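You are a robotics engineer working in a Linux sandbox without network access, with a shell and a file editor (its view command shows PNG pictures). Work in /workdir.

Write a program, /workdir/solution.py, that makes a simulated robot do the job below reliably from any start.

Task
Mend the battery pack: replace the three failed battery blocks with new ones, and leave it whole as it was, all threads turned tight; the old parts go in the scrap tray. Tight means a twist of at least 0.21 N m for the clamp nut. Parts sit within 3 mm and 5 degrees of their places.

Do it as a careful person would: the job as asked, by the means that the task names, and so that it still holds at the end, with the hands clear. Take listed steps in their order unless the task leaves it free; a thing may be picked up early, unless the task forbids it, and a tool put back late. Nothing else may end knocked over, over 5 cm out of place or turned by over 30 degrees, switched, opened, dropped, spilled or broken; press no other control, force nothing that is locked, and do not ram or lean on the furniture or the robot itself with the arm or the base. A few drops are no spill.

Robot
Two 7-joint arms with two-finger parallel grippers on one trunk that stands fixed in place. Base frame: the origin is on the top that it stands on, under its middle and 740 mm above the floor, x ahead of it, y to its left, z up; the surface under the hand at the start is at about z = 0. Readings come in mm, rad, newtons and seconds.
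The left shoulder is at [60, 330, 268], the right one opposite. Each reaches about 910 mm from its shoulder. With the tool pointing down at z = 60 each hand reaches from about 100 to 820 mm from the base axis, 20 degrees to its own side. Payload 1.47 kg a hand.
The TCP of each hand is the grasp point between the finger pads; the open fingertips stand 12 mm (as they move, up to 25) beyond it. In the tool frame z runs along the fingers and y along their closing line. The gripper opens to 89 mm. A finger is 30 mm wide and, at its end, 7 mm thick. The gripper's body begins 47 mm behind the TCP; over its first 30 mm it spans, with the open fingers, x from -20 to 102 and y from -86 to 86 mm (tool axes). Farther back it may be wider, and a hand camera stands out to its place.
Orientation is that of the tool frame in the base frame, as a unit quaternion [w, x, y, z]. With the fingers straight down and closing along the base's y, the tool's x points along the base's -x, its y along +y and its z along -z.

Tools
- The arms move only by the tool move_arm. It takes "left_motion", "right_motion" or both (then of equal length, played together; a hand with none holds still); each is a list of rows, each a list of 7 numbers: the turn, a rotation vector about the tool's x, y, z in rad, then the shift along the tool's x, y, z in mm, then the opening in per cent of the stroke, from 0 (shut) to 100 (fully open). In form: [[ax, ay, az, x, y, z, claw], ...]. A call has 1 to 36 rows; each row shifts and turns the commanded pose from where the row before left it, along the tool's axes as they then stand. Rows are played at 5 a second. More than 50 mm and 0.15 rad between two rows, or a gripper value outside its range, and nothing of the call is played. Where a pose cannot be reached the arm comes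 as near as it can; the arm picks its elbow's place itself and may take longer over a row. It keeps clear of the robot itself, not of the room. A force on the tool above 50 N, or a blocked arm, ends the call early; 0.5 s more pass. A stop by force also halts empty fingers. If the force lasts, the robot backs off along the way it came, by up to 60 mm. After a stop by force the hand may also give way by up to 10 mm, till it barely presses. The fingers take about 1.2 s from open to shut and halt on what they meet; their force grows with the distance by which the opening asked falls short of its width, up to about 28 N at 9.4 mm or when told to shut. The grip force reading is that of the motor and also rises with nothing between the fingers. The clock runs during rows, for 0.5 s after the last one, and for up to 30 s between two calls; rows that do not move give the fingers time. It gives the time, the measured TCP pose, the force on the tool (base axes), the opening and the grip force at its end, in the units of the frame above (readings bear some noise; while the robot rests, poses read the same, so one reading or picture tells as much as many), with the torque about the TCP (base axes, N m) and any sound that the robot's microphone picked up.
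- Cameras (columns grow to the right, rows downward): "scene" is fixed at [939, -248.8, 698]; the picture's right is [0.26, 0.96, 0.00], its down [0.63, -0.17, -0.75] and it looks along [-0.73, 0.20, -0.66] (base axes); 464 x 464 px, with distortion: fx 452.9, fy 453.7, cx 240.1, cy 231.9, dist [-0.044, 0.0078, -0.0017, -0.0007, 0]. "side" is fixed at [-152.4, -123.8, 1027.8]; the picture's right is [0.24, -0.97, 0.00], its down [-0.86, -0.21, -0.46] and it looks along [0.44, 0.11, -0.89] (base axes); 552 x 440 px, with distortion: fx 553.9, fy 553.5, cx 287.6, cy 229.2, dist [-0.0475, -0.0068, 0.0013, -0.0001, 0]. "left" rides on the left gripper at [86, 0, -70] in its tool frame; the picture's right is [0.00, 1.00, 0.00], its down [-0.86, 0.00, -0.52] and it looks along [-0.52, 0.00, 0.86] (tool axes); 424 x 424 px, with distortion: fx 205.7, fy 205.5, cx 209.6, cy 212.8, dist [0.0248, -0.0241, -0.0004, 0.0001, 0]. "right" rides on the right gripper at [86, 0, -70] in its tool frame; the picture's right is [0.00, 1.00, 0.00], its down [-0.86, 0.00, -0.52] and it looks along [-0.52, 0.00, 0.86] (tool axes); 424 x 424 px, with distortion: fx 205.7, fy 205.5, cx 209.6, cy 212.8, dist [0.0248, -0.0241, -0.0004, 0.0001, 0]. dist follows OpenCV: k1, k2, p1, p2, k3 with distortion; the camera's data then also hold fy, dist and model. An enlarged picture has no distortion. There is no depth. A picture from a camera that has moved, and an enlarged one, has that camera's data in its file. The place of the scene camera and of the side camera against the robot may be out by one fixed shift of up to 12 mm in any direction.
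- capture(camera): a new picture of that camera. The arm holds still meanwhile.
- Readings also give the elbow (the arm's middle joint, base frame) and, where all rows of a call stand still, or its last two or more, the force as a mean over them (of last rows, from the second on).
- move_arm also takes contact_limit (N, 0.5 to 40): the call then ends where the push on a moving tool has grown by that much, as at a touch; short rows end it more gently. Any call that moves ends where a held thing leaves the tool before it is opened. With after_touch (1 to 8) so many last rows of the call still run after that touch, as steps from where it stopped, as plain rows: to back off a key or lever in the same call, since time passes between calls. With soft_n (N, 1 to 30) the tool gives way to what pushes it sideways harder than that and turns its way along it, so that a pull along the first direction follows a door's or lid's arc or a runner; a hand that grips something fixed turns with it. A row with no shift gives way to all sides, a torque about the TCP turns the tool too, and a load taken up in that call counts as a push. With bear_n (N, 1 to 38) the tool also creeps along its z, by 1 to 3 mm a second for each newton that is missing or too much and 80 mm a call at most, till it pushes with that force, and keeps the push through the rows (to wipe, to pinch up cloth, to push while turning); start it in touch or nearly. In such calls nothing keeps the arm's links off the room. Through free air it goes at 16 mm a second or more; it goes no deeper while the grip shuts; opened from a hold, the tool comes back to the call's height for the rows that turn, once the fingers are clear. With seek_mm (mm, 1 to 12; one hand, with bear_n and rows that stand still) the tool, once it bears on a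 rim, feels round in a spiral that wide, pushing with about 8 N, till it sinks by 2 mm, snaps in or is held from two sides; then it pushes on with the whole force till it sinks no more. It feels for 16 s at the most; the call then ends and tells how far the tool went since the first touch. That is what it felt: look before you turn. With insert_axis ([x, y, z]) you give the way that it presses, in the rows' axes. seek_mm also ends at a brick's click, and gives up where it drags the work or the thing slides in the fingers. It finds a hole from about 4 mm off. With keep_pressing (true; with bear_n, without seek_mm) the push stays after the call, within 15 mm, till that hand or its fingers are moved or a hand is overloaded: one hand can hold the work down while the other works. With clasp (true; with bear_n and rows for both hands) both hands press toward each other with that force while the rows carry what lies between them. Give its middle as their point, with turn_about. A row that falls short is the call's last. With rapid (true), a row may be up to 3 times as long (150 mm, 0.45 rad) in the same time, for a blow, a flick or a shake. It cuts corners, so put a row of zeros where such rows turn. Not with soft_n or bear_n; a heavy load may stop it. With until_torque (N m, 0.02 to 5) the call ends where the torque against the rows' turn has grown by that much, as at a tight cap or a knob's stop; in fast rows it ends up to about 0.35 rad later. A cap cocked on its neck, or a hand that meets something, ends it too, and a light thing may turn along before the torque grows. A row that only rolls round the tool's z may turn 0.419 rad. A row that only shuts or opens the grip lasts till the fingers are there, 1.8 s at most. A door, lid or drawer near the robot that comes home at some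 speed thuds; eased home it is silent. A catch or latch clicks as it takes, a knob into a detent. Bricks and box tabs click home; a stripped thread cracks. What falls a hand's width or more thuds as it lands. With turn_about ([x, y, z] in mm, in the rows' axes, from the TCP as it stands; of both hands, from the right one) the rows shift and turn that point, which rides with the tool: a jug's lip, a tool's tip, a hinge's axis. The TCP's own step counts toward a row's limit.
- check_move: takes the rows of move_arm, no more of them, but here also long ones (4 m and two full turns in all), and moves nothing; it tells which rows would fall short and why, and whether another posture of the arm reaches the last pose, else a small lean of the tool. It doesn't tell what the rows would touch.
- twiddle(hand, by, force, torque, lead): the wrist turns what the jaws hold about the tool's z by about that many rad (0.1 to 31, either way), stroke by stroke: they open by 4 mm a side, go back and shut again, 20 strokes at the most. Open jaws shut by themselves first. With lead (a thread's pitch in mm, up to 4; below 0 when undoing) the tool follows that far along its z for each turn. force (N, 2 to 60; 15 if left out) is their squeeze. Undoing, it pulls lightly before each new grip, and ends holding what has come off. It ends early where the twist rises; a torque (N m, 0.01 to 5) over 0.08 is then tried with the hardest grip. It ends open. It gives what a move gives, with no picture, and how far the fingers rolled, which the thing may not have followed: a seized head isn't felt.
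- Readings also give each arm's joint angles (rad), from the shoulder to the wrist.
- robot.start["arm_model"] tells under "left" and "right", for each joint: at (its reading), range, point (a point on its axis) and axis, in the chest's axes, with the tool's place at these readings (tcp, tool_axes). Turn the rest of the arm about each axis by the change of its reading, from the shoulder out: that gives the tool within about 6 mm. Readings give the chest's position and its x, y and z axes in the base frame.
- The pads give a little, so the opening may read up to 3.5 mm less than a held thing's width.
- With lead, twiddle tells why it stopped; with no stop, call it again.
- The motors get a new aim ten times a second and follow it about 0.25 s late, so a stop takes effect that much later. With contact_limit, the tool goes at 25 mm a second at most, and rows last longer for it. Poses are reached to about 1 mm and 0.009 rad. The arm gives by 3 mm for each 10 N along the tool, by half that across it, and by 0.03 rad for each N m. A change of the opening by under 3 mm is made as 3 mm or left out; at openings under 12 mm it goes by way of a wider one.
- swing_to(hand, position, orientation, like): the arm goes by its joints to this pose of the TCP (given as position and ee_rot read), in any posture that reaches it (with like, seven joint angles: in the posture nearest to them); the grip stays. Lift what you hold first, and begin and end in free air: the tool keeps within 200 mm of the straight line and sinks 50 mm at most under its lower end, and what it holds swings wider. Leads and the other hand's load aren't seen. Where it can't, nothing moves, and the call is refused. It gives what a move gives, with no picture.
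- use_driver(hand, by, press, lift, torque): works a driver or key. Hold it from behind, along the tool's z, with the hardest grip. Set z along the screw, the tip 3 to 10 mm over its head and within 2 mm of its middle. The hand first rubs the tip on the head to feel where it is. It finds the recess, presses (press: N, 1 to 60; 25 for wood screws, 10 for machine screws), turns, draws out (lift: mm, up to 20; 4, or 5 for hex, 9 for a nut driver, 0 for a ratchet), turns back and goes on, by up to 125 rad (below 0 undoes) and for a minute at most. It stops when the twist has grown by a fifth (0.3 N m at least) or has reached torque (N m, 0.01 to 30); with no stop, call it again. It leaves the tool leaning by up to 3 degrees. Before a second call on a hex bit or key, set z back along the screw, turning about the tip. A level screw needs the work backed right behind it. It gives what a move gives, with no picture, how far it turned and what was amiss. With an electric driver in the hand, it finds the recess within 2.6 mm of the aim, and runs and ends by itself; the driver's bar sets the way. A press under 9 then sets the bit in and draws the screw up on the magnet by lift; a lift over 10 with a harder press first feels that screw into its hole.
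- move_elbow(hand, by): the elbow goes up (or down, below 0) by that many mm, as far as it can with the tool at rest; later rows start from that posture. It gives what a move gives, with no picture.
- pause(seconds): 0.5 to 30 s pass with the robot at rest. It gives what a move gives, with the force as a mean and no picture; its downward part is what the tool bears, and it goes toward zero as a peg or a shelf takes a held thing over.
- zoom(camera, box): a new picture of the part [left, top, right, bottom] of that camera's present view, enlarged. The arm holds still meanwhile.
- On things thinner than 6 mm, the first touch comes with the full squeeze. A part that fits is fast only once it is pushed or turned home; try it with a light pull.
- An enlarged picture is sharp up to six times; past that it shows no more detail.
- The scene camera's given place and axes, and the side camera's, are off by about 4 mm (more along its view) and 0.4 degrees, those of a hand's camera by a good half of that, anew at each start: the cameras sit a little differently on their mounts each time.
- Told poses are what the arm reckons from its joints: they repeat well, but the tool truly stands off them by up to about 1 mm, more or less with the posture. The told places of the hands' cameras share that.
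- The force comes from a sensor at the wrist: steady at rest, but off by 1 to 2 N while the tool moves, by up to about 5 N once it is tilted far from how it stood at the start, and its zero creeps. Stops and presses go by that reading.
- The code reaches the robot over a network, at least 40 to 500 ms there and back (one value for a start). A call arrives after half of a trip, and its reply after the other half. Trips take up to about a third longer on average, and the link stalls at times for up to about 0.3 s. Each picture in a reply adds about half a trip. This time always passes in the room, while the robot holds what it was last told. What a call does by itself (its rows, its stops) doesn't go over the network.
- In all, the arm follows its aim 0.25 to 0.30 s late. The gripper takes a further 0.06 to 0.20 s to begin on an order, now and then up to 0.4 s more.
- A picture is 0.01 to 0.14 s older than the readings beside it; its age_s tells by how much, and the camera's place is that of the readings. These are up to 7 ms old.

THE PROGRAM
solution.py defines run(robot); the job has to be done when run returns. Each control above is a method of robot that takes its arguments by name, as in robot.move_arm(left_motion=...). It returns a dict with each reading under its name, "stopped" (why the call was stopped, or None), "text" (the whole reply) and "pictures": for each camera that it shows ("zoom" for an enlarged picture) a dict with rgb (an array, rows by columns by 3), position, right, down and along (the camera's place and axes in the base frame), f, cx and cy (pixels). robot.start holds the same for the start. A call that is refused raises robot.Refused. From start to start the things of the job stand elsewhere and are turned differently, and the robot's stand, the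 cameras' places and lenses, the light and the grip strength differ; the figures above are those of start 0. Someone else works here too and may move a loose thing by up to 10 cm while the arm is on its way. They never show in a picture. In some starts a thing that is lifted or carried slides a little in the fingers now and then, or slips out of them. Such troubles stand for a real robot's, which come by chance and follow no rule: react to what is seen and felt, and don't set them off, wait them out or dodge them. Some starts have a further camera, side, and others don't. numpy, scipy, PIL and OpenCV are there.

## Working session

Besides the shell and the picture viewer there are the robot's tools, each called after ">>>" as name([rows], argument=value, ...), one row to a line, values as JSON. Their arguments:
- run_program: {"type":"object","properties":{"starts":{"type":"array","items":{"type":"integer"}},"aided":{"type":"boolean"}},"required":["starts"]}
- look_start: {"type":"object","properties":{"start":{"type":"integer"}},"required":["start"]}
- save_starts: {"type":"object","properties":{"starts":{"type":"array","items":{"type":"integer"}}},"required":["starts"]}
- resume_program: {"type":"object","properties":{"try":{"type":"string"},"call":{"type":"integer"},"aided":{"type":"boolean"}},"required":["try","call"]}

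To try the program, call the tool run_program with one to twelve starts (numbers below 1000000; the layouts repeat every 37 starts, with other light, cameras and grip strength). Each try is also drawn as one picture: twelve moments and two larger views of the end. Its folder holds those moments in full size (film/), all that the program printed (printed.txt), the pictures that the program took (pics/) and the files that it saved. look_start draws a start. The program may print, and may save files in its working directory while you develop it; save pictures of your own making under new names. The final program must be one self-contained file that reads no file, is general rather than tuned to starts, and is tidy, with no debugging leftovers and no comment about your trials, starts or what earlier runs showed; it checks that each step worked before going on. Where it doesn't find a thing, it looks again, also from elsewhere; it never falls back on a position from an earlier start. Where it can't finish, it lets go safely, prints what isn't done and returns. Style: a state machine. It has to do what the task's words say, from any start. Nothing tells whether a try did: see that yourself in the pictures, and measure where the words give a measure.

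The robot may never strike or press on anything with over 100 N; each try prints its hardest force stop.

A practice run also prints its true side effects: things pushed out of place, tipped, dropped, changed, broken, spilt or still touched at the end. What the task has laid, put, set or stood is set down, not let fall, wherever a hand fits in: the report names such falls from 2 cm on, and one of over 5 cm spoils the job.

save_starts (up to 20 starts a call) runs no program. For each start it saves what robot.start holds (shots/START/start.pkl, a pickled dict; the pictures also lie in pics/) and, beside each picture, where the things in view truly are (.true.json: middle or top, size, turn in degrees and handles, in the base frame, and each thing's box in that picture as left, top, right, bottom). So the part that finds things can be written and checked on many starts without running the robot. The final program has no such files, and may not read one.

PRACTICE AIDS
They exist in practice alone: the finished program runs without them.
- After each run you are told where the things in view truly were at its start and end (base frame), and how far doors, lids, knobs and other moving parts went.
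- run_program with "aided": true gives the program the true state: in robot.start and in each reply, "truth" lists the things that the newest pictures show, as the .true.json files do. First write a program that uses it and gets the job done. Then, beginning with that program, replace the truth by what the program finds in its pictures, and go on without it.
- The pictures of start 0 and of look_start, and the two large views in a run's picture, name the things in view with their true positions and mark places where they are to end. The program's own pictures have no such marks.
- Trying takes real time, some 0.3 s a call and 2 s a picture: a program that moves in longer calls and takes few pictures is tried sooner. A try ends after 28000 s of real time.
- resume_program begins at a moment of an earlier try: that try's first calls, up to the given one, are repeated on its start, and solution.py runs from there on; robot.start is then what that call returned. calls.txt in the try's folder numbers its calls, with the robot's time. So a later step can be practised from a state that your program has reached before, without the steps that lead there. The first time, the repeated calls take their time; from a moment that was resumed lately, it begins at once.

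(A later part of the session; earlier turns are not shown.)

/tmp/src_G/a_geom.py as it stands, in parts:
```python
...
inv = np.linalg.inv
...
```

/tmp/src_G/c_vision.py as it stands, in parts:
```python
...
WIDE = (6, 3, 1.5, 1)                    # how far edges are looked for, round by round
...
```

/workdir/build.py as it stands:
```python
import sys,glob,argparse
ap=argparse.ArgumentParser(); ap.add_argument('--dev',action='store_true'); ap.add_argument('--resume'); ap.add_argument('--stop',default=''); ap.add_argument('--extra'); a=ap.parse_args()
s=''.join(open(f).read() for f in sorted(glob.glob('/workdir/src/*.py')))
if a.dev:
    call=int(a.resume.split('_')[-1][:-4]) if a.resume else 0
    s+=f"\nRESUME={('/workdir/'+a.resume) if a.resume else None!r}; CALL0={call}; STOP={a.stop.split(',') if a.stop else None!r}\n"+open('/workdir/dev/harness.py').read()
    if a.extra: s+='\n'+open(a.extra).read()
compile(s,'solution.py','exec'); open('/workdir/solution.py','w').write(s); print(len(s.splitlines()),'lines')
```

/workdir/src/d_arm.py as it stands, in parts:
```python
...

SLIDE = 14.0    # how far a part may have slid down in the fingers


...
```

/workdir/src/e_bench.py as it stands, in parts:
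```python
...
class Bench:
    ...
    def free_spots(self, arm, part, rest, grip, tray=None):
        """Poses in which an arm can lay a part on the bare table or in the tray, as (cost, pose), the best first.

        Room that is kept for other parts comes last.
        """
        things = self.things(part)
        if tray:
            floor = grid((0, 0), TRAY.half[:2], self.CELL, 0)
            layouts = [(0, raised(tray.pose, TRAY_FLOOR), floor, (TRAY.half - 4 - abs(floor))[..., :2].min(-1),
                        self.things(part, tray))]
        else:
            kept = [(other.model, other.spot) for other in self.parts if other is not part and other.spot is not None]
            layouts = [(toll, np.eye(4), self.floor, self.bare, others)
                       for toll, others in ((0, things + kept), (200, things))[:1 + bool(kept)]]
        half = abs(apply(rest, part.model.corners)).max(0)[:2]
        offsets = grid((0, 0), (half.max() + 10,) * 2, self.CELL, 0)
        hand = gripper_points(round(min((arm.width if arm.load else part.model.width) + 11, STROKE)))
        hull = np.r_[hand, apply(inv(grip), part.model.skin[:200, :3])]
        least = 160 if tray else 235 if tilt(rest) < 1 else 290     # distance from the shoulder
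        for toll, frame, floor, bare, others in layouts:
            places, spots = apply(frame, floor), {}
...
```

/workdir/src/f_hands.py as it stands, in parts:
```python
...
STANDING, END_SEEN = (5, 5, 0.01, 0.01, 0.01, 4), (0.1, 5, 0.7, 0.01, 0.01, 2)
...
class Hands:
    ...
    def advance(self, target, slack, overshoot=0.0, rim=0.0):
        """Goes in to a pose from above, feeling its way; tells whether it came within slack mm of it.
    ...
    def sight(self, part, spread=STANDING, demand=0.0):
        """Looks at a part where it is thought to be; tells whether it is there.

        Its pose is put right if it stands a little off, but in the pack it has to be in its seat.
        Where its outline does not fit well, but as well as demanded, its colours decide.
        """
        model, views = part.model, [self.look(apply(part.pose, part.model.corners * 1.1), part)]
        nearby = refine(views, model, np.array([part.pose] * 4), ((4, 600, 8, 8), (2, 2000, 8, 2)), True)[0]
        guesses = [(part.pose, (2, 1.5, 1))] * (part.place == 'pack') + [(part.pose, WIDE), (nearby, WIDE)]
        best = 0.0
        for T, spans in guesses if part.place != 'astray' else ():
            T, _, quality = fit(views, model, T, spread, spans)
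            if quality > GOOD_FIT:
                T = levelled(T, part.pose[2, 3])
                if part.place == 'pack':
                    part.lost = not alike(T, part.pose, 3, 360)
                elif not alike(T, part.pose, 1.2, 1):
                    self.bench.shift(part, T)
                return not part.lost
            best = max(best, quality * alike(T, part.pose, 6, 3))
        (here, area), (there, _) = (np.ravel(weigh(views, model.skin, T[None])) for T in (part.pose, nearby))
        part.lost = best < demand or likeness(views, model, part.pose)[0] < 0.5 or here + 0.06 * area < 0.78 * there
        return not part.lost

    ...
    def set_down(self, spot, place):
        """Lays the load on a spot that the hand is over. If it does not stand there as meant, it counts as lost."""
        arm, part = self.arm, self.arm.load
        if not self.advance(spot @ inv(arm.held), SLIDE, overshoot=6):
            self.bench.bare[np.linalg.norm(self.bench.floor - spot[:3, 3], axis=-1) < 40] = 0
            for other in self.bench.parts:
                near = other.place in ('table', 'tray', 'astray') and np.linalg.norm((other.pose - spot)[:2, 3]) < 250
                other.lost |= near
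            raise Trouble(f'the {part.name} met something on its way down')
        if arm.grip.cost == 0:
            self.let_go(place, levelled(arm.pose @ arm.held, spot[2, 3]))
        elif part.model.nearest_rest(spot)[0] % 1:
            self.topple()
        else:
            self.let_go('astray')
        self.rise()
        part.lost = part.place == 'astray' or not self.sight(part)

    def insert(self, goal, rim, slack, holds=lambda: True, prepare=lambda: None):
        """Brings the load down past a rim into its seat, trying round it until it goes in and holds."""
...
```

```bash
cd /workdir && cat > tmp/e1.py <<'EOF'
import sys
sys.path.insert(0,'dev'); from ed import *
sub(F,"""        guesses = [(part.pose, (2, 1.5, 1))] * (part.place == 'pack') + [(part.pose, WIDE), (nearby, WIDE)]
""","""        guesses = [(part.pose, (2, 1.5, 1))] * (part.place == 'pack') + [(part.pose, WIDE)]
        guesses += [(nearby, WIDE)] * (spread is STANDING)
""")
sub(D,"""SLIDE = 14.0    # how far a part may have slid down in the fingers
""","""SLIDE, HANG = 14.0, 21.0    # how far a part may have slid down in the fingers: to be fitted, and to be held at all
""")
sub(F,"""        if not self.advance(spot @ inv(arm.held), SLIDE, overshoot=6):""","""        if not self.advance(spot @ inv(arm.held), HANG, overshoot=6):""")
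sub(E,"""        Room that is kept for other parts comes last.
""","""        Room that is kept for other parts, or where a lost one was last seen, comes last.
""")
sub(E,"""            kept = [(other.model, other.spot) for other in self.parts if other is not part and other.spot is not None]
""","""            kept = [(other.model, other.pose if other.lost else other.spot) for other in self.parts
                    if other is not part and (other.lost or other.spot is not None)]
""")
EOF
python tmp/e1.py && cat src/a_geom.py && sed -n 1,215p src/c_vision.py
```

```text
"""Mends the battery pack: nuts, clamp bar and bus bars off, failed blocks out, new ones in, all back on."""
from collections import namedtuple
from contextlib import suppress
from enum import Enum, auto
from functools import cache, cached_property
from heapq import heapify, heappop, heappush
from itertools import islice, product

import cv2
import numpy as np
from scipy.ndimage import distance_transform_edt
from scipy.spatial.transform import Rotation


# ---------------------------------------------------------------- geometry (mm, degrees, 4 x 4 poses)

def pose(x=0.0, y=0.0, z=0.0, yaw=0.0, pitch=0.0, roll=0.0):
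    T = np.eye(4)
    T[:3, :3] = Rotation.from_euler('ZYX', [yaw, pitch, roll], degrees=True).as_matrix()
    T[:3, 3] = x, y, z
    return T


def twist(v):
    """The pose made of a shift and a rotation vector, or an array of such poses."""
    v = np.asarray(v, float)
    T = np.tile(np.eye(4), (*v.shape[:-1], 1, 1))
    turns = Rotation.from_rotvec(v[..., 3:].reshape(-1, 3), degrees=True)
    T[..., :3, :3] = turns.as_matrix().reshape(*T.shape[:-2], 3, 3)
    T[..., :3, 3] = v[..., :3]
    return T


def untwist(T):
    return np.r_[T[:3, 3], Rotation.from_matrix(T[:3, :3]).as_rotvec(degrees=True)]


def apply(T, points):
    return np.asarray(points, float) @ T[:3, :3].T + T[:3, 3]


def wrap(angle, period=360.0):
    return (angle + period / 2) % period - period / 2


def ramp(value, low, high):
    return np.clip((value - low) / (high - low), 0, 1)


def heading(T):
    """Yaw of a thing or of the tool, read from its y axis, which stays level when it pitches."""
    return np.degrees(np.arctan2(-T[..., 0, 1], T[..., 1, 1]))


def tilt(T):
    """How far a thing leans from upright."""
    return np.degrees(np.arccos(np.clip(T[..., 2, 2], -1, 1)))


def alike(a, b, distance, angle):
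    between = untwist(inv(a) @ b)
    return np.linalg.norm(between[:3]) < distance and np.linalg.norm(between[3:]) < angle


def raised(T, dz):
    return pose(z=dz) @ T


def levelled(T, z):
    return pose(T[0, 3], T[1, 3], z, heading(T))


def box(x, y, z):
    """Corners of a box, from a pair of limits for each axis."""
    return np.unique([[a, b, c] for a in x for b in y for c in z], axis=0).astype(float)


def patch(x, y, z, length, width):
    return box((x - length / 2, x + length / 2), (y - width / 2, y + width / 2), (z, z))


def ring(x, y, z, radius):
    a = np.linspace(0, 2 * np.pi, 24, endpoint=False)
    return np.c_[x + radius * np.cos(a), y + radius * np.sin(a), np.full(len(a), z)]


def outline(x, y, z, step=8.0):
    """Points round a level rectangle."""
    xs, ys = (np.linspace(*limits, int(abs(limits[1] - limits[0]) / step) + 2) for limits in (x, y))
    return np.array([[a, b, z] for a in xs for b in y] + [[a, b, z] for a in x for b in ys], float)


def grid(centre, half, step, z):
    axes = [c + np.arange(-round(h / step), round(h / step) + 1) * step for c, h in zip(centre, half)]
    return np.stack([*np.meshgrid(*axes, indexing='ij'), np.full([len(a) for a in axes], float(z))], -1)


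def outside(beyond):
    """Distance from a box, below 0 inside, for points that lie so far beyond its faces along each axis."""
    return np.linalg.norm(np.maximum(beyond, 0), axis=-1) + np.minimum(beyond.max(-1), 0)


inv = np.linalg.inv
DOWN = pose(pitch=180)


def within_lean(tool):
    """Whether the tool points down steeply enough for the arm; it can lean farther with its camera on top."""
    return tool[2, 2] < -0.54 and tool[2, 0] > -0.62


def backed(tool, distance):
    """The tool's pose after backing off as straight up as the plane of its pads allows."""
    way = np.array([0, 0, 1]) - tool[2, 1] * tool[:3, 1]
    return pose(*distance * way / np.linalg.norm(way)) @ tool

# ---------------------------------------------------------------- seeing

# Mixes of R, G and B in which a material is brighter than what lies round it.
CHANNELS = {'red': (1, -1, 0), 'yellow': (0, 1, -1), 'green': (-0.5, 1, -0.5), 'white': (0, 0.3, 0.7),
            'orange': (1, 0, -1), 'brass': (1, 0, -0.4), 'hole': (-1, 0, 0), 'black': (1, -1.7, 0.7)}
FAR = 3000.0
WIDE = (6, 3, 1.5, 1)                    # how far edges are looked for, round by round


def materials(rgb):
    """How much each pixel looks like each material, from 0 to 1."""
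    r, g, b = np.moveaxis(cv2.GaussianBlur(rgb, (0, 0), 0.6) + 4.0, -1, 0)
    warm, sunny, bright = (r - g) / (r + g), (g - b) / (g + b), (r + g + b) / 3
    leafy = (g - (r + b) / 2) / bright
    plain = ramp(leafy, 0.12, 0.07) * ramp(abs(warm), 0.16, 0.1) * ramp(abs(sunny), 0.16, 0.1)
    table = ramp(leafy, 0.06, 0.12) * ramp(leafy, 0.45, 0.33) * ramp(warm, -0.02, -0.06)
    daylight = np.median(np.r_[bright[(table > 0.5) & (bright > 45)], np.full(2000, 75)])
    shade = ramp(bright / daylight, 0.56, 0.42) * ramp(warm, 0.1, 0.04)    # dark sides look just like shadows
    glare = ramp(np.minimum(r, g), 215, 240) * ramp(sunny, 0.0, 0.03)
    return {'red': ramp(warm, 0.1, 0.22) * ramp(sunny, 0.19, 0.11),
            'orange': ramp(warm, 0.11, 0.19) * ramp(sunny, 0.1, 0.17),
            'yellow': np.maximum(ramp(sunny, 0.1, 0.22) * ramp(warm, -0.09, -0.03) * ramp(warm, 0.26, 0.16), glare),
            'green': ramp(leafy, 0.3, 0.42) * ramp(warm, -0.05, -0.12),
            'table': table,
            'plain': np.maximum(plain * ramp(bright, 165, 125), shade),
            'pale': np.maximum(plain, shade),
            'any': np.ones_like(plain),
            'white': plain * ramp(bright, 95, 125)}


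class View:
    """A picture, freed of distortion, with its camera's place and the solids that hide parts of the scene in it."""

    def __init__(self, picture, mount=np.eye(4), cover=()):
        f, cx, cy = picture['f'], picture['cx'], picture['cy']
        self.lens = np.array([[f, 0, cx], [0, picture.get('fy', f), cy], [0, 0, 1.0]])
        rgb, bends = np.float32(picture['rgb']), np.array(picture.get('dist', [0.0] * 5), float)
        self.rgb = cv2.undistort(rgb, self.lens, bends)
        self.open = np.float32(cv2.undistort(np.ones(rgb.shape[:2], np.float32), self.lens, bends) > 0.99)
        self.told = np.eye(4)
        self.told[:3, :3] = Rotation.from_matrix(np.c_[picture['right'], picture['down'], picture['along']]).as_matrix()
        self.told[:3, 3] = picture['position']
        self.camera = self.told @ mount
        self.depth = np.full(self.open.shape, FAR, np.float32)
        self.layers = {}
        for solid in cover:
            corners = self.project(solid)[0].clip(-5000, 5000).round().astype(np.int32)
            cv2.fillConvexPoly(self.open, cv2.convexHull(corners), 0)

    def project(self, points, camera=None):
        """Pixels of points in the base frame, and the mm that a pixel spans at each."""
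        local = apply(inv(self.camera if camera is None else camera), points)
        depth = np.maximum(local[..., 2], 5.0)
        return self.lens[:2, 2] + self.lens.diagonal()[:2] * local[..., :2] / depth[..., None], depth / self.lens[0, 0]

    def layer(self, name):
        if name not in self.layers:
            self.layers[name] = cv2.GaussianBlur(self.rgb @ np.float32(CHANNELS[name]), (0, 0), 0.9)
        return self.layers[name]

    @cached_property
    def looks(self):
        return materials(self.rgb)

    @staticmethod
    def sample(image, pixels):
        pixels = pixels.astype(np.float32)
        return cv2.remap(image, pixels[..., 0], pixels[..., 1], cv2.INTER_LINEAR, borderValue=0)

    def expect(self, things, table):
        """Takes in what is known to be there: things as (model, pose), and the table top's limits in x and y.

        That gives the depth of each pixel, and how well the known scene explains its colour.
        """
        (height, width), eye = self.open.shape, self.camera[:3, 3]
        rays = np.stack(np.broadcast_arrays(np.arange(0.5, width, 2), np.arange(0.5, height, 2)[:, None], 1), -1)
        rays = rays @ (self.camera[:3, :3] @ inv(self.lens)).T
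        depth = eye[2] / np.maximum(-rays[..., 2], eye[2] / FAR)
        hits = eye[:2] + depth[..., None] * rays[..., :2]
        shown = np.where(((hits > table[0]) & (hits < table[1])).all(-1), 0, MATERIALS.index('any'))
        for model, T in things:
            pixels = (self.project(apply(T, model.corners))[0] / 2).clip(0, width).astype(int)
            window = tuple(slice(low, high + 2) for low, high in zip(pixels.min(0), pixels.max(0)))[::-1]
            near, material = model.cast(apply(inv(T), eye), rays[window] @ T[:3, :3])
            shown[window] = np.where(near < depth[window], material, shown[window])
            depth[window] = np.minimum(near, depth[window])
        self.depth, shown = (cv2.resize(np.float32(image), (width, height), interpolation=cv2.INTER_NEAREST)
                             for image in (depth, shown))
        doubt = np.ones((2 * int(1 + 2 * self.lens[0, 0] / eye[2]) + 1,) * 2)
        self.known = np.max([cv2.dilate(np.uint8(shown == k), doubt) * self.looks[name]
                             for k, name in enumerate(MATERIALS)], 0)
        self.clear = self.depth * self.open * (shown != MATERIALS.index('any'))
        self.clear[[0, -1]] = self.clear[:, [0, -1]] = 0
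        self.gains = np.stack([self.looks[name] - self.known for name in MATERIALS])
        return self


def mosaic(views, names, points):
    """The materials at a grid of points, as a mean over the views that show them, and where any does."""
    sums, total = {name: 0.0 for name in names}, 0.0
    for view in views:
        pixels, size = view.project(points)
        weight = view.sample(view.open, pixels) / np.float32(size) ** 2
        total = total + weight
        for name in names:
            sums[name] = sums[name] + weight * view.sample(view.looks[name], pixels)
    return {name: sums[name] / np.maximum(total, 1e-6) for name in names}, np.float32(total > 1e-3)


def detect(views, model, centre, half, step, count=1, yaws=None):
    """The likeliest upright poses of a model in a window of the table and of yaws, as (score, pose), best first."""
    reach = max(np.hypot(abs(x) + a / 2, abs(y) + b / 2) for _, x, y, a, b, _ in model.pattern)
    points = grid(centre, np.add(half, reach), step, model.face)
    maps, seen = mosaic(views, {p[0] for p in model.pattern}, points)
    offsets = grid((0, 0), (reach, reach), step, 0)
    best, best_yaw = np.full(seen.shape, -9.0), np.zeros(seen.shape)
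    for yaw in np.arange(*yaws or (0, model.period), min(10.0, np.degrees(7 / reach))):
        local = offsets @ pose(yaw=yaw)[:3, :3]
        score = 0.0
        for name, x, y, a, b, weight in model.pattern:
            inside = np.float32(ramp(a / 2 - abs(local[..., 0] - x), -step / 2, step / 2)
                                * ramp(b / 2 - abs(local[..., 1] - y), -step / 2, step / 2))
            inside /= inside.sum()
            shown = cv2.filter2D(seen, -1, inside, borderType=cv2.BORDER_CONSTANT)
            found = cv2.filter2D(maps[name], -1, inside, borderType=cv2.BORDER_CONSTANT)
            score = score + weight * found / (0.3 + 0.7 * shown)
        best_yaw[score > best] = yaw
        best = np.maximum(best, score)
    best[(abs(points[..., :2] - centre) > half).any(-1)] = -9.0
    hits = []
    for _ in range(count):
        at = np.unravel_index(best.argmax(), best.shape)
        T = pose(*points[at][:2], 0, best_yaw[at])
        hits.append((best[at], T))
        best[(abs(apply(inv(T), points)[..., :2]) < model.half[:2] * 1.6).all(-1)] = -9.0
    return hits


def find_edges(view, camera, model, T, span):
    """Looks for the outline of each mark within span mm of where the pose T puts it.

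    Gives a row for each point of it in view: the model's point, the pixel found, the normal in mm a pixel,
    the weight (0 where no edge shows) and the point's share of its mark.
    """
    found = []
    for channel, points in model.marks:
        pixels = view.project(apply(T, points), camera)[0]
        start = cv2.convexHull(pixels.astype(np.float32), returnPoints=False)[:, 0]
        start, end = (start, np.roll(start, -1)) if len(points) > 2 else np.array([[0], [1]])
        side = pixels[end] - pixels[start]
        length = np.linalg.norm(side, axis=1) + 1e-9
        number = int(np.clip(length.sum() / 3, 8, 80))
        due = np.sqrt(np.linalg.norm(points[end] - points[start], axis=1))   # short sides get more than their share
        way = (np.arange(number) + 0.5) / number * due.sum()
        k = np.searchsorted(np.cumsum(due), way)
        share = 1 - (np.cumsum(due)[k] - way) / due[k]
        local = points[start[k]] + share[:, None] * (points[end[k]] - points[start[k]])
        at, size = view.project(apply(T, local), camera)
        normal = np.c_[side[k, 1], -side[k, 0]] / length[k, None]
        limit = np.maximum(span / size, 2.5)
        steps = np.linspace(-1, 1, 41) * limit[:, None]
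        line = at[:, None] + steps[..., None] * normal[:, None]
        usable = view.sample(view.open, at[:, None] + np.array([[-3], [0], [3]]) * normal[:, None]).min(1) > 0.99
        usable &= view.sample(view.depth, at[None])[0] > size * view.lens[0, 0] - 6
        layer = view.layer(channel)
        fall = view.sample(layer, line - normal[:, None]) - view.sample(layer, line + normal[:, None])
        fall *= view.sample(view.open, line) > 0.99
        peak = (fall * (1 - 0.5 * np.linspace(-1, 1, 41) ** 2)).argmax(1)
        near = abs(steps - steps[np.arange(number), peak, None]) < np.maximum(2.0, limit / 19)[:, None]
        top = (fall * near).max(1)
        mass = near * np.maximum(fall - 0.6 * top[:, None], 0) + 1e-9
        shift = (mass * steps).sum(1) / mass.sum(1)
        good = (top > 7) & (peak > 0) & (peak < 40)
        weight = good * np.sqrt(8 / number) * ramp(top, 0, 25) / (0.15 + 0.3 * size)
        found.append(np.c_[local, at + shift[:, None] * normal, normal * size[:, None], weight,
                           np.full(number, 1 / number)][usable])
    return np.vstack(found)


def fit(views, model, T, spread, spans=WIDE, mount_spread=()):
    """Fits a pose to the outlines in the views; spread is how far each of its six freedoms may be off.

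    With mount_spread the error in the camera's mount is fitted too. Gives the pose, the mount's correction and
    a quality: the share of the outline that was found where they put it, in the direction where it is least.
    """
    spread = np.r_[spread, mount_spread]
    x, unit, pivot = np.zeros(len(spread)), np.eye(len(spread)), pose(z=model.face)

    def unpack(x):
        values = np.r_[x * spread, np.zeros(6)]
        return T @ pivot @ twist(values[:6]) @ inv(pivot), twist(values[6:12])

    def misses(x):
        thing, mount = unpack(x)
        pixels = np.vstack([view.project(apply(thing, e[:, :3]), view.camera @ mount)[0]
                            for view, e in zip(views, edges)])
        return ((pixels - every[:, 3:5]) * every[:, 5:7]).sum(1)

    for span in spans:
        thing, mount = unpack(x)
        edges = [find_edges(view, view.camera @ mount, model, thing, span) for view in views]
        every = np.vstack(edges)
        miss = misses(x)
        slope = np.stack([(misses(x + 0.01 * e) - miss) / 0.01 for e in unit], 1)
        step = np.zeros(len(x))
        for soft in np.geomspace(span, span / 4, 10):
            weight = every[:, 7] ** 2 / (1 + ((miss + slope @ step) / soft) ** 2) ** 2
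            step = -np.linalg.solve(slope.T * weight @ slope + unit, slope.T * weight @ miss + x)
        x = x + step
    size = np.linalg.norm(every[:, 5:7], axis=1)
    normal = every[:, 5:7] / size[:, None]
    agree = (every[:, 7] > 0) & (abs(misses(x)) < 0.5 + 0.6 * size)
    shown, found = (normal.T * weight @ normal for weight in (every[:, 8], every[:, 8] * agree))
    return (*unpack(x), np.linalg.eigvals(np.linalg.solve(shown + 0.03 * np.eye(2), found)).real.min())
```

```bash
cd /workdir && python build.py --dev && awk 'length>120' src/*.py
```

```text
2142 lines
```

>>> run_program(starts=[198,199,200,201,202,203,204,222,223,224,225,226], aided=true)

```text
start 198: the program ran to its end; ended at 1070 s after 563 calls; force stops 0; side effects: none; picture: runs/046_start198/film.png
truly, at the start (base frame, mm): battery block middle [221.0, 169.0, 33.0], turned 5.0 degrees; battery block middle [365.0, 3.0, 39.0], turned -90.0 degrees; battery block middle [329.0, 225.0, 33.0], turned 164.0 degrees; battery block middle [365.0, -81.0, 39.0], turned -90.0 degrees; battery block middle [365.0, -123.0, 39.0], turned -90.0 degrees; battery block middle [412.0, 318.0, 33.0], turned 16.0 degrees; clamp bar middle [365.0, -60.0, 80.0], turned -90.0 degrees; red bus bar middle [403.0, -60.0, 84.0], turned -90.0 degrees; black bus bar middle [327.0, -60.0, 84.0], turned -90.0 degrees; clamp nut middle [365.0, 80.0, 91.0], turned -90.0 degrees; clamp nut middle [365.0, -200.0, 91.0], turned -90.0 degrees; failed battery block middle [365.0, 45.0, 39.0], turned -90.0 degrees; failed battery block middle [365.0, -39.0, 39.0], turned -90.0 degrees; failed battery block middle [365.0, -165.0, 39.0], turned -90.0 degrees; scrap tray top [345.0, -390.0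, 4.0], turned -90.0 degrees; scrap tray middle [345.0, -390.0, 20.0], turned -90.0 degrees
truly, at the end (base frame, mm): battery block middle [365.0, -40.0, 39.0], turned -90.0 degrees; battery block middle [365.0, 3.0, 39.0], turned -90.0 degrees; battery block middle [364.0, 45.0, 39.0], turned -90.0 degrees; battery block middle [365.0, -81.0, 39.0], turned -90.0 degrees; battery block middle [365.0, -123.0, 39.0], turned -90.0 degrees; battery block middle [364.0, -165.0, 39.0], turned -90.0 degrees; clamp bar middle [364.0, -59.0, 80.0], turned -90.0 degrees; red bus bar middle [403.0, -60.0, 84.0], turned -90.0 degrees; black bus bar middle [327.0, -60.0, 84.0], turned -90.0 degrees; clamp nut middle [365.0, 80.0, 91.0], turned -39.0 degrees; clamp nut middle [365.0, -200.0, 91.0], turned -41.0 degrees; failed battery block middle [400.0, -462.0, 37.0], turned -90.0 degrees; failed battery block middle [256.0, -357.0, 37.0], turned 180.0 degrees; failed battery block middle [434.0, -357.0, 37.0], turned 180.0 degrees; scrap tray top [345.0, -390.0, 4.0], turned -90.0 degrees; scrap tray middle [345.0, -390.0, 20.0], turned -90.0 degrees
PUT_ASIDE: the red bus bar slipped out of the fingers
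The pack is mended.
clock 1070 calls 563

start 199: the program ran to its end; ended at 1160 s after 661 calls; force stops 0; side effects: none; picture: runs/046_start199/film.png
truly, at the start (base frame, mm): battery block middle [356.0, 336.0, 33.0], turned 40.0 degrees; battery block middle [365.0, 53.0, 39.0], turned -90.0 degrees; battery block middle [478.0, 286.0, 33.0], turned -4.0 degrees; battery block middle [365.0, -31.0, 39.0], turned -90.0 degrees; battery block middle [365.0, -73.0, 39.0], turned -90.0 degrees; battery block middle [224.0, 260.0, 33.0], turned -143.0 degrees; clamp bar middle [365.0, -10.0, 80.0], turned -90.0 degrees; red bus bar middle [403.0, -10.0, 84.0], turned -90.0 degrees; black bus bar middle [327.0, -10.0, 84.0], turned -90.0 degrees; clamp nut middle [365.0, 130.0, 91.0], turned -90.0 degrees; clamp nut middle [365.0, -150.0, 91.0], turned -90.0 degrees; failed battery block middle [365.0, 95.0, 39.0], turned -90.0 degrees; failed battery block middle [365.0, 11.0, 39.0], turned -90.0 degrees; failed battery block middle [365.0, -115.0, 39.0], turned -90.0 degrees; scrap tray top [345.0, -340.0, 4.0], turned -90.0 degrees; scrap tray middle [345.0, -340.0, 20.0], turned -90.0 degrees
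truly, at the end (base frame, mm): battery block middle [365.0, 11.0, 39.0], turned -90.0 degrees; battery block middle [365.0, 54.0, 39.0], turned -90.0 degrees; battery block middle [366.0, -114.0, 39.0], turned -90.0 degrees; battery block middle [365.0, -31.0, 39.0], turned -90.0 degrees; battery block middle [365.0, -73.0, 39.0], turned -90.0 degrees; battery block middle [365.0, 96.0, 39.0], turned -90.0 degrees; clamp bar middle [365.0, -10.0, 80.0], turned -90.0 degrees; red bus bar middle [403.0, -10.0, 84.0], turned -90.0 degrees; black bus bar middle [327.0, -9.0, 84.0], turned -90.0 degrees; clamp nut middle [365.0, 130.0, 91.0], turned 175.0 degrees; clamp nut middle [365.0, -150.0, 91.0], turned -62.0 degrees; failed battery block middle [402.0, -410.0, 37.0], turned 90.0 degrees; failed battery block middle [257.0, -304.0, 37.0], turned -180.0 degrees; failed battery block middle [434.0, -304.0, 37.0], turned 180.0 degrees; scrap tray top [345.0, -340.0, 4.0], turned -90.0 degrees; scrap tray middle [345.0, -340.0, 20.0], turned -90.0 degrees
The pack is mended.
clock 1160 calls 661

start 200: the program ran to its end; ended at 1145 s after 634 calls; force stops 0; side effects: none; picture: runs/046_start200/film.png
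truly, at the start (base frame, mm): battery block middle [406.0, 282.0, 33.0], turned -166.0 degrees; battery block middle [365.0, 103.0, 39.0], turned -90.0 degrees; battery block middle [273.0, 297.0, 33.0], turned -78.0 degrees; battery block middle [365.0, 19.0, 39.0], turned -90.0 degrees; battery block middle [365.0, -23.0, 39.0], turned -90.0 degrees; battery block middle [223.0, 432.0, 33.0], turned -52.0 degrees; clamp bar middle [365.0, 40.0, 80.0], turned -90.0 degrees; red bus bar middle [403.0, 40.0, 84.0], turned -90.0 degrees; black bus bar middle [327.0, 40.0, 84.0], turned -90.0 degrees; clamp nut middle [365.0, 180.0, 91.0], turned -90.0 degrees; clamp nut middle [365.0, -100.0, 91.0], turned -90.0 degrees; failed battery block middle [365.0, 145.0, 39.0], turned -90.0 degrees; failed battery block middle [365.0, 61.0, 39.0], turned -90.0 degrees; failed battery block middle [365.0, -65.0, 39.0], turned -90.0 degrees; scrap tray top [345.0, -290.0, 4.0], turned -90.0 degrees; battery cradle middle [365.0, 40.0, 43.0], turned -90.0 degrees
truly, at the end (base frame, mm): battery block middle [364.0, -65.0, 39.0], turned -90.0 degrees; battery block middle [365.0, 103.0, 39.0], turned -90.0 degrees; battery block middle [365.0, 145.0, 39.0], turned -90.0 degrees; battery block middle [365.0, 19.0, 39.0], turned -90.0 degrees; battery block middle [365.0, -23.0, 39.0], turned -90.0 degrees; battery block middle [364.0, 62.0, 39.0], turned -90.0 degrees; clamp bar middle [364.0, 39.0, 80.0], turned -90.0 degrees; red bus bar middle [403.0, 40.0, 84.0], turned -90.0 degrees; black bus bar middle [327.0, 40.0, 84.0], turned -90.0 degrees; clamp nut middle [365.0, 180.0, 91.0], turned -175.0 degrees; clamp nut middle [365.0, -100.0, 91.0], turned 154.0 degrees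; failed battery block middle [257.0, -325.0, 37.0], turned 180.0 degrees; failed battery block middle [290.0, -222.0, 37.0], turned -90.0 degrees; failed battery block middle [435.0, -257.0, 37.0], turned 180.0 degrees; scrap tray top [345.0, -290.0, 4.0], turned -90.0 degrees; scrap tray middle [345.0, -290.0, 20.0], turned -90.0 degrees
START_NUT: the clamp nut slipped out of the fingers
The pack is mended.
clock 1145 calls 634

start 201: the program ran to its end; ended at 953 s after 559 calls; force stops 0; side effects: none; picture: runs/046_start201/film.png
truly, at the start (base frame, mm): battery block middle [200.0, 12.0, 33.0], turned -85.0 degrees; battery block middle [365.0, 103.0, 39.0], turned -90.0 degrees; battery block middle [335.0, 298.0, 33.0], turned -133.0 degrees; battery block middle [365.0, 19.0, 39.0], turned -90.0 degrees; battery block middle [365.0, -23.0, 39.0], turned -90.0 degrees; battery block middle [383.0, 503.0, 33.0], turned -168.0 degrees; clamp bar middle [365.0, 40.0, 80.0], turned -90.0 degrees; red bus bar middle [403.0, 40.0, 84.0], turned -90.0 degrees; black bus bar middle [327.0, 40.0, 84.0], turned -90.0 degrees; clamp nut middle [365.0, 180.0, 91.0], turned -90.0 degrees; clamp nut middle [365.0, -100.0, 91.0], turned -90.0 degrees; failed battery block middle [365.0, 145.0, 39.0], turned -90.0 degrees; failed battery block middle [365.0, 61.0, 39.0], turned -90.0 degrees; failed battery block middle [365.0, -65.0, 39.0], turned -90.0 degrees; scrap tray top [345.0, -290.0, 4.0], turned -90.0 degrees; scrap tray middle [345.0, -290.0, 20.0], turned -90.0 degrees
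truly, at the end (base frame, mm): battery block middle [365.0, -65.0, 39.0], turned -90.0 degrees; battery block middle [365.0, 103.0, 39.0], turned -90.0 degrees; battery block middle [365.0, 62.0, 39.0], turned -90.0 degrees; battery block middle [365.0, 19.0, 39.0], turned -90.0 degrees; battery block middle [365.0, -23.0, 39.0], turned -90.0 degrees; battery block middle [365.0, 145.0, 39.0], turned -90.0 degrees; clamp bar middle [364.0, 40.0, 80.0], turned -90.0 degrees; red bus bar middle [403.0, 40.0, 84.0], turned -90.0 degrees; black bus bar middle [327.0, 40.0, 84.0], turned -90.0 degrees; clamp nut middle [365.0, 180.0, 91.0], turned 82.0 degrees; clamp nut middle [365.0, -100.0, 91.0], turned -14.0 degrees; failed battery block middle [257.0, -324.0, 37.0], turned 180.0 degrees; failed battery block middle [290.0, -222.0, 37.0], turned -90.0 degrees; failed battery block middle [433.0, -258.0, 37.0], turned 180.0 degrees; scrap tray top [345.0, -290.0, 4.0], turned -90.0 degrees; scrap tray middle [345.0, -290.0, 20.0], turned -90.0 degrees
SCRAP_BLOCK: the failed block slipped out of the fingers
The pack is mended.
clock 953 calls 559

start 202: the program ran to its end; ended at 1386 s after 719 calls; force stops 0; side effects: none; picture: runs/046_start202/film.png
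truly, at the start (base frame, mm): battery block middle [116.0, 60.0, 33.0], turned 158.0 degrees; battery block middle [315.0, 103.0, 39.0], turned -90.0 degrees; battery block middle [405.0, 273.0, 33.0], turned 40.0 degrees; battery block middle [315.0, 19.0, 39.0], turned -90.0 degrees; battery block middle [315.0, -23.0, 39.0], turned -90.0 degrees; battery block middle [445.0, 385.0, 33.0], turned 70.0 degrees; clamp bar middle [315.0, 40.0, 80.0], turned -90.0 degrees; red bus bar middle [353.0, 40.0, 84.0], turned -90.0 degrees; black bus bar middle [277.0, 40.0, 84.0], turned -90.0 degrees; clamp nut middle [315.0, 180.0, 91.0], turned -90.0 degrees; clamp nut middle [315.0, -100.0, 91.0], turned -90.0 degrees; failed battery block middle [315.0, 145.0, 39.0], turned -90.0 degrees; failed battery block middle [315.0, 61.0, 39.0], turned -90.0 degrees; failed battery block middle [315.0, -65.0, 39.0], turned -90.0 degrees; scrap tray top [295.0, -290.0, 4.0], turned -90.0 degrees; leaflet middle [582.0, -54.0, 133.0], turned -94.0 degrees
truly, at the end (base frame, mm): battery block middle [315.0, -65.0, 39.0], turned -90.0 degrees; battery block middle [315.0, 103.0, 39.0], turned -90.0 degrees; battery block middle [316.0, 62.0, 39.0], turned -90.0 degrees; battery block middle [315.0, 19.0, 39.0], turned -90.0 degrees; battery block middle [315.0, -22.0, 39.0], turned -90.0 degrees; battery block middle [315.0, 145.0, 39.0], turned -90.0 degrees; clamp bar middle [315.0, 40.0, 80.0], turned -90.0 degrees; red bus bar middle [353.0, 40.0, 84.0], turned -90.0 degrees; black bus bar middle [277.0, 41.0, 84.0], turned -90.0 degrees; clamp nut middle [315.0, 180.0, 91.0], turned 92.0 degrees; clamp nut middle [315.0, -100.0, 91.0], turned -122.0 degrees; failed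 battery block middle [351.0, -359.0, 37.0], turned 90.0 degrees; failed battery block middle [206.0, -254.0, 37.0], turned 180.0 degrees; failed battery block middle [386.0, -253.0, 37.0], turned 180.0 degrees; scrap tray top [295.0, -290.0, 4.0], turned -90.0 degrees; scrap tray middle [295.0, -290.0, 20.0], turned -90.0 degrees
FIT_BLOCK: the new block does not go into its place
The pack is mended.
clock 1386 calls 719

start 203: the program ran to its end; ended at 1228 s after 693 calls; force stops 0; side effects: none; picture: runs/046_start203/film.png
truly, at the start (base frame, mm): battery block middle [255.0, 217.0, 33.0], turned 130.0 degrees; battery block middle [315.0, -47.0, 39.0], turned -90.0 degrees; battery block middle [367.0, 154.0, 33.0], turned -145.0 degrees; battery block middle [315.0, -131.0, 39.0], turned -90.0 degrees; battery block middle [315.0, -173.0, 39.0], turned -90.0 degrees; battery block middle [478.0, 292.0, 33.0], turned 130.0 degrees; clamp bar middle [315.0, -110.0, 80.0], turned -90.0 degrees; red bus bar middle [353.0, -110.0, 84.0], turned -90.0 degrees; black bus bar middle [277.0, -110.0, 84.0], turned -90.0 degrees; clamp nut middle [315.0, 30.0, 91.0], turned -90.0 degrees; clamp nut middle [315.0, -250.0, 91.0], turned -90.0 degrees; failed battery block middle [315.0, -5.0, 39.0], turned -90.0 degrees; failed battery block middle [315.0, -89.0, 39.0], turned -90.0 degrees; failed battery block middle [315.0, -215.0, 39.0], turned -90.0 degrees; scrap tray top [295.0, -440.0, 4.0], turned -90.0 degrees; battery cradle middle [315.0, -110.0, 43.0], turned -90.0 degrees
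truly, at the end (base frame, mm): battery block middle [315.0, -4.0, 39.0], turned -90.0 degrees; battery block middle [315.0, -47.0, 39.0], turned -90.0 degrees; battery block middle [315.0, -89.0, 39.0], turned -90.0 degrees; battery block middle [315.0, -131.0, 39.0], turned -90.0 degrees; battery block middle [315.0, -172.0, 39.0], turned -90.0 degrees; battery block middle [315.0, -214.0, 39.0], turned -90.0 degrees; clamp bar middle [314.0, -110.0, 80.0], turned -90.0 degrees; red bus bar middle [353.0, -110.0, 84.0], turned -90.0 degrees; black bus bar middle [277.0, -110.0, 84.0], turned -90.0 degrees; clamp nut middle [315.0, 30.0, 91.0], turned -27.0 degrees; clamp nut middle [315.0, -250.0, 91.0], turned 79.0 degrees; failed battery block middle [350.0, -509.0, 37.0], turned -90.0 degrees; failed battery block middle [205.0, -405.0, 37.0], turned -180.0 degrees; failed battery block middle [384.0, -409.0, 37.0], turned 180.0 degrees; scrap tray top [295.0, -440.0, 4.0], turned -90.0 degrees; scrap tray middle [295.0, -440.0, 20.0], turned -90.0 degrees
PUT_ASIDE: the red bus bar slipped out of the fingers
FIT_BLOCK: the new block slipped out of the fingers
The pack is mended.
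clock 1228 calls 693

start 204: the program ran to its end; ended at 1167 s after 594 calls; force stops 0; side effects: none; picture: runs/046_start204/film.png
truly, at the start (base frame, mm): battery block middle [468.0, 202.0, 33.0], turned 128.0 degrees; battery block middle [365.0, 53.0, 39.0], turned -90.0 degrees; battery block middle [130.0, 220.0, 33.0], turned -7.0 degrees; battery block middle [365.0, -31.0, 39.0], turned -90.0 degrees; battery block middle [365.0, -73.0, 39.0], turned -90.0 degrees; battery block middle [448.0, 353.0, 33.0], turned -31.0 degrees; clamp bar middle [365.0, -10.0, 80.0], turned -90.0 degrees; red bus bar middle [403.0, -10.0, 84.0], turned -90.0 degrees; black bus bar middle [327.0, -10.0, 84.0], turned -90.0 degrees; clamp nut middle [365.0, 130.0, 91.0], turned -90.0 degrees; clamp nut middle [365.0, -150.0, 91.0], turned -90.0 degrees; failed battery block middle [365.0, 95.0, 39.0], turned -90.0 degrees; failed battery block middle [365.0, 11.0, 39.0], turned -90.0 degrees; failed battery block middle [365.0, -115.0, 39.0], turned -90.0 degrees; scrap tray top [345.0, -340.0, 4.0], turned -90.0 degrees; scrap tray middle [345.0, -340.0, 20.0], turned -90.0 degrees
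truly, at the end (base frame, mm): battery block middle [365.0, -114.0, 39.0], turned -90.0 degrees; battery block middle [365.0, 53.0, 39.0], turned -90.0 degrees; battery block middle [365.0, 12.0, 39.0], turned -90.0 degrees; battery block middle [365.0, -30.0, 39.0], turned -90.0 degrees; battery block middle [365.0, -72.0, 39.0], turned -90.0 degrees; battery block middle [364.0, 95.0, 39.0], turned -90.0 degrees; clamp bar middle [364.0, -10.0, 80.0], turned -90.0 degrees; red bus bar middle [403.0, -10.0, 84.0], turned -90.0 degrees; black bus bar middle [327.0, -9.0, 84.0], turned -90.0 degrees; clamp nut middle [365.0, 130.0, 91.0], turned -180.0 degrees; clamp nut middle [365.0, -150.0, 91.0], turned 86.0 degrees; failed battery block middle [256.0, -373.0, 37.0], turned 180.0 degrees; failed battery block middle [290.0, -270.0, 37.0], turned -90.0 degrees; failed battery block middle [434.0, -306.0, 37.0], turned 180.0 degrees; scrap tray top [345.0, -340.0, 4.0], turned -90.0 degrees; scrap tray middle [345.0, -340.0, 20.0], turned -90.0 degrees
The pack is mended.
clock 1167 calls 594

start 222: the program ran to its end; ended at 1064 s after 610 calls; force stops 0; side effects: none; picture: runs/046_start222/film.png
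truly, at the start (base frame, mm): battery block middle [201.0, 297.0, 33.0], turned -143.0 degrees; battery block middle [315.0, 53.0, 39.0], turned -90.0 degrees; battery block middle [116.0, 73.0, 33.0], turned 34.0 degrees; battery block middle [315.0, -31.0, 39.0], turned -90.0 degrees; battery block middle [315.0, -73.0, 39.0], turned -90.0 degrees; battery block middle [374.0, 286.0, 33.0], turned -106.0 degrees; clamp bar middle [315.0, -10.0, 80.0], turned -90.0 degrees; red bus bar middle [353.0, -10.0, 84.0], turned -90.0 degrees; black bus bar middle [277.0, -10.0, 84.0], turned -90.0 degrees; clamp nut middle [315.0, 130.0, 91.0], turned -90.0 degrees; clamp nut middle [315.0, -150.0, 91.0], turned -90.0 degrees; failed battery block middle [315.0, 95.0, 39.0], turned -90.0 degrees; failed battery block middle [315.0, 11.0, 39.0], turned -90.0 degrees; failed battery block middle [315.0, -115.0, 39.0], turned -90.0 degrees; scrap tray top [295.0, -340.0, 4.0], turned -90.0 degrees; leaflet middle [556.0, -5.0, 133.0], turned -88.0 degrees
truly, at the end (base frame, mm): battery block middle [314.0, 96.0, 39.0], turned -90.0 degrees; battery block middle [315.0, 53.0, 39.0], turned -90.0 degrees; battery block middle [314.0, -114.0, 39.0], turned -90.0 degrees; battery block middle [315.0, -31.0, 39.0], turned -90.0 degrees; battery block middle [315.0, -73.0, 39.0], turned -90.0 degrees; battery block middle [315.0, 11.0, 39.0], turned -90.0 degrees; clamp bar middle [314.0, -10.0, 80.0], turned -90.0 degrees; red bus bar middle [353.0, -10.0, 84.0], turned -90.0 degrees; black bus bar middle [277.0, -10.0, 84.0], turned -90.0 degrees; clamp nut middle [315.0, 130.0, 91.0], turned -99.0 degrees; clamp nut middle [315.0, -150.0, 91.0], turned -69.0 degrees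; failed battery block middle [352.0, -409.0, 37.0], turned -90.0 degrees; failed battery block middle [243.0, -270.0, 37.0], turned -90.0 degrees; failed battery block middle [385.0, -306.0, 37.0], turned -180.0 degrees; scrap tray top [295.0, -340.0, 4.0], turned -90.0 degrees; scrap tray middle [295.0, -340.0, 20.0], turned -90.0 degrees
The pack is mended.
clock 1064 calls 610

start 223: the program ran to its end; ended at 1039 s after 563 calls; force stops 0; side effects: none; picture: runs/046_start223/film.png
truly, at the start (base frame, mm): battery block middle [419.0, 282.0, 33.0], turned 151.0 degrees; battery block middle [365.0, 103.0, 39.0], turned -90.0 degrees; battery block middle [275.0, 282.0, 33.0], turned 175.0 degrees; battery block middle [365.0, 19.0, 39.0], turned -90.0 degrees; battery block middle [365.0, -23.0, 39.0], turned -90.0 degrees; battery block middle [326.0, 476.0, 33.0], turned 0.0 degrees; clamp bar middle [365.0, 40.0, 80.0], turned -90.0 degrees; red bus bar middle [403.0, 40.0, 84.0], turned -90.0 degrees; black bus bar middle [327.0, 40.0, 84.0], turned -90.0 degrees; clamp nut middle [365.0, 180.0, 91.0], turned -90.0 degrees; clamp nut middle [365.0, -100.0, 91.0], turned -90.0 degrees; failed battery block middle [365.0, 145.0, 39.0], turned -90.0 degrees; failed battery block middle [365.0, 61.0, 39.0], turned -90.0 degrees; failed battery block middle [365.0, -65.0, 39.0], turned -90.0 degrees; scrap tray top [345.0, -290.0, 4.0], turned -90.0 degrees; leaflet middle [613.0, -34.0, 133.0], turned -98.0 degrees
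truly, at the end (base frame, mm): battery block middle [365.0, -66.0, 39.0], turned -90.0 degrees; battery block middle [365.0, 103.0, 39.0], turned -90.0 degrees; battery block middle [364.0, 61.0, 39.0], turned -90.0 degrees; battery block middle [365.0, 19.0, 39.0], turned -90.0 degrees; battery block middle [365.0, -23.0, 39.0], turned -90.0 degrees; battery block middle [365.0, 144.0, 39.0], turned -90.0 degrees; clamp bar middle [364.0, 39.0, 80.0], turned -90.0 degrees; red bus bar middle [403.0, 40.0, 84.0], turned -90.0 degrees; black bus bar middle [327.0, 40.0, 84.0], turned -90.0 degrees; clamp nut middle [365.0, 180.0, 91.0], turned 104.0 degrees; clamp nut middle [365.0, -100.0, 91.0], turned 139.0 degrees; failed battery block middle [256.0, -325.0, 37.0], turned 180.0 degrees; failed battery block middle [290.0, -222.0, 37.0], turned -90.0 degrees; failed battery block middle [437.0, -258.0, 37.0], turned 180.0 degrees; scrap tray top [345.0, -290.0, 4.0], turned -90.0 degrees; scrap tray middle [345.0, -290.0, 20.0], turned -90.0 degrees
FIT_BLOCK: the new block slipped out of the fingers
The pack is mended.
clock 1039 calls 563

start 224: the program ran to its end; ended at 1036 s after 552 calls; force stops 0; side effects: none; picture: runs/046_start224/film.png
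truly, at the start (base frame, mm): battery block middle [480.0, 45.0, 33.0], turned -38.0 degrees; battery block middle [365.0, 3.0, 39.0], turned -90.0 degrees; battery block middle [430.0, 154.0, 33.0], turned -120.0 degrees; battery block middle [365.0, -81.0, 39.0], turned -90.0 degrees; battery block middle [365.0, -123.0, 39.0], turned -90.0 degrees; battery block middle [238.0, 227.0, 33.0], turned -69.0 degrees; clamp bar middle [365.0, -60.0, 80.0], turned -90.0 degrees; red bus bar middle [403.0, -60.0, 84.0], turned -90.0 degrees; black bus bar middle [327.0, -60.0, 84.0], turned -90.0 degrees; clamp nut middle [365.0, 80.0, 91.0], turned -90.0 degrees; clamp nut middle [365.0, -200.0, 91.0], turned -90.0 degrees; failed battery block middle [365.0, 45.0, 39.0], turned -90.0 degrees; failed battery block middle [365.0, -39.0, 39.0], turned -90.0 degrees; failed battery block middle [365.0, -165.0, 39.0], turned -90.0 degrees; scrap tray top [345.0, -390.0, 4.0], turned -90.0 degrees; battery cradle middle [365.0, -60.0, 43.0], turned -90.0 degrees
truly, at the end (base frame, mm): battery block middle [365.0, -164.0, 39.0], turned -90.0 degrees; battery block middle [364.0, 3.0, 39.0], turned -90.0 degrees; battery block middle [365.0, -38.0, 39.0], turned -90.0 degrees; battery block middle [365.0, -81.0, 39.0], turned -90.0 degrees; battery block middle [365.0, -123.0, 39.0], turned -90.0 degrees; battery block middle [364.0, 45.0, 39.0], turned -90.0 degrees; clamp bar middle [364.0, -60.0, 80.0], turned -90.0 degrees; red bus bar middle [403.0, -60.0, 84.0], turned -90.0 degrees; black bus bar middle [327.0, -60.0, 84.0], turned -90.0 degrees; clamp nut middle [365.0, 80.0, 91.0], turned -36.0 degrees; clamp nut middle [365.0, -200.0, 91.0], turned 50.0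 degrees; failed battery block middle [401.0, -460.0, 37.0], turned 90.0 degrees; failed battery block middle [254.0, -355.0, 37.0], turned 180.0 degrees; failed battery block middle [434.0, -357.0, 37.0], turned 179.0 degrees; scrap tray top [345.0, -390.0, 4.0], turned -90.0 degrees; scrap tray middle [345.0, -390.0, 20.0], turned -90.0 degrees
The pack is mended.
clock 1036 calls 552

start 225: the program ran to its end; ended at 1182 s after 676 calls; force stops 0; side effects: none; picture: runs/046_start225/film.png
truly, at the start (base frame, mm): battery block middle [489.0, 30.0, 33.0], turned -147.0 degrees; battery block middle [365.0, 53.0, 39.0], turned -90.0 degrees; battery block middle [456.0, 393.0, 33.0], turned -165.0 degrees; battery block middle [365.0, -31.0, 39.0], turned -90.0 degrees; battery block middle [365.0, -73.0, 39.0], turned -90.0 degrees; battery block middle [183.0, 342.0, 33.0], turned -129.0 degrees; clamp bar middle [365.0, -10.0, 80.0], turned -90.0 degrees; red bus bar middle [403.0, -10.0, 84.0], turned -90.0 degrees; black bus bar middle [327.0, -10.0, 84.0], turned -90.0 degrees; clamp nut middle [365.0, 130.0, 91.0], turned -90.0 degrees; clamp nut middle [365.0, -150.0, 91.0], turned -90.0 degrees; failed battery block middle [365.0, 95.0, 39.0], turned -90.0 degrees; failed battery block middle [365.0, 11.0, 39.0], turned -90.0 degrees; failed battery block middle [365.0, -115.0, 39.0], turned -90.0 degrees; scrap tray top [345.0, -340.0, 4.0], turned -90.0 degrees; scrap tray middle [345.0, -340.0, 20.0], turned -90.0 degrees
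truly, at the end (base frame, mm): battery block middle [364.0, -115.0, 39.0], turned -90.0 degrees; battery block middle [365.0, 53.0, 39.0], turned -90.0 degrees; battery block middle [365.0, 11.0, 39.0], turned -90.0 degrees; battery block middle [365.0, -31.0, 39.0], turned -90.0 degrees; battery block middle [365.0, -73.0, 39.0], turned -90.0 degrees; battery block middle [364.0, 95.0, 39.0], turned -90.0 degrees; clamp bar middle [365.0, -11.0, 80.0], turned -90.0 degrees; red bus bar middle [403.0, -10.0, 84.0], turned -90.0 degrees; black bus bar middle [327.0, -10.0, 84.0], turned -90.0 degrees; clamp nut middle [365.0, 130.0, 91.0], turned 154.0 degrees; clamp nut middle [365.0, -150.0, 91.0], turned 139.0 degrees; failed battery block middle [399.0, -412.0, 37.0], turned 90.0 degrees; failed battery block middle [255.0, -306.0, 37.0], turned -180.0 degrees; failed battery block middle [434.0, -309.0, 37.0], turned 180.0 degrees; scrap tray top [345.0, -340.0, 4.0], turned -90.0 degrees; scrap tray middle [345.0, -340.0, 20.0], turned -90.0 degrees
The pack is mended.
clock 1182 calls 676

start 226: the program ran to its end; ended at 1140 s after 555 calls; force stops 0; side effects: none; picture: runs/046_start226/film.png
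truly, at the start (base frame, mm): battery block middle [375.0, 395.0, 33.0], turned 133.0 degrees; battery block middle [365.0, 3.0, 39.0], turned -90.0 degrees; battery block middle [246.0, 299.0, 33.0], turned -96.0 degrees; battery block middle [365.0, -81.0, 39.0], turned -90.0 degrees; battery block middle [365.0, -123.0, 39.0], turned -90.0 degrees; battery block middle [327.0, 202.0, 33.0], turned 150.0 degrees; clamp bar middle [365.0, -60.0, 80.0], turned -90.0 degrees; red bus bar middle [403.0, -60.0, 84.0], turned -90.0 degrees; black bus bar middle [327.0, -60.0, 84.0], turned -90.0 degrees; clamp nut middle [365.0, 80.0, 91.0], turned -90.0 degrees; clamp nut middle [365.0, -200.0, 91.0], turned -90.0 degrees; failed battery block middle [365.0, 45.0, 39.0], turned -90.0 degrees; failed battery block middle [365.0, -39.0, 39.0], turned -90.0 degrees; failed battery block middle [365.0, -165.0, 39.0], turned -90.0 degrees; scrap tray top [345.0, -390.0, 4.0], turned -90.0 degrees; battery cradle middle [365.0, -60.0, 43.0], turned -90.0 degrees
truly, at the end (base frame, mm): battery block middle [365.0, 46.0, 39.0], turned -90.0 degrees; battery block middle [365.0, 3.0, 39.0], turned -90.0 degrees; battery block middle [365.0, -165.0, 39.0], turned -90.0 degrees; battery block middle [365.0, -81.0, 39.0], turned -90.0 degrees; battery block middle [365.0, -123.0, 39.0], turned -90.0 degrees; battery block middle [365.0, -39.0, 39.0], turned -90.0 degrees; clamp bar middle [364.0, -59.0, 80.0], turned -90.0 degrees; red bus bar middle [403.0, -60.0, 84.0], turned -90.0 degrees; black bus bar middle [327.0, -60.0, 84.0], turned -90.0 degrees; clamp nut middle [365.0, 80.0, 91.0], turned -25.0 degrees; clamp nut middle [365.0, -200.0, 91.0], turned -41.0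 degrees; failed battery block middle [401.0, -461.0, 37.0], turned -90.0 degrees; failed battery block middle [254.0, -357.0, 37.0], turned 180.0 degrees; failed battery block middle [435.0, -357.0, 37.0], turned 180.0 degrees; scrap tray top [345.0, -390.0, 4.0], turned -90.0 degrees; scrap tray middle [345.0, -390.0, 20.0], turned -90.0 degrees
FIT_BLOCK: the right arm did not get there
The pack is mended.
clock 1139 calls 555
```

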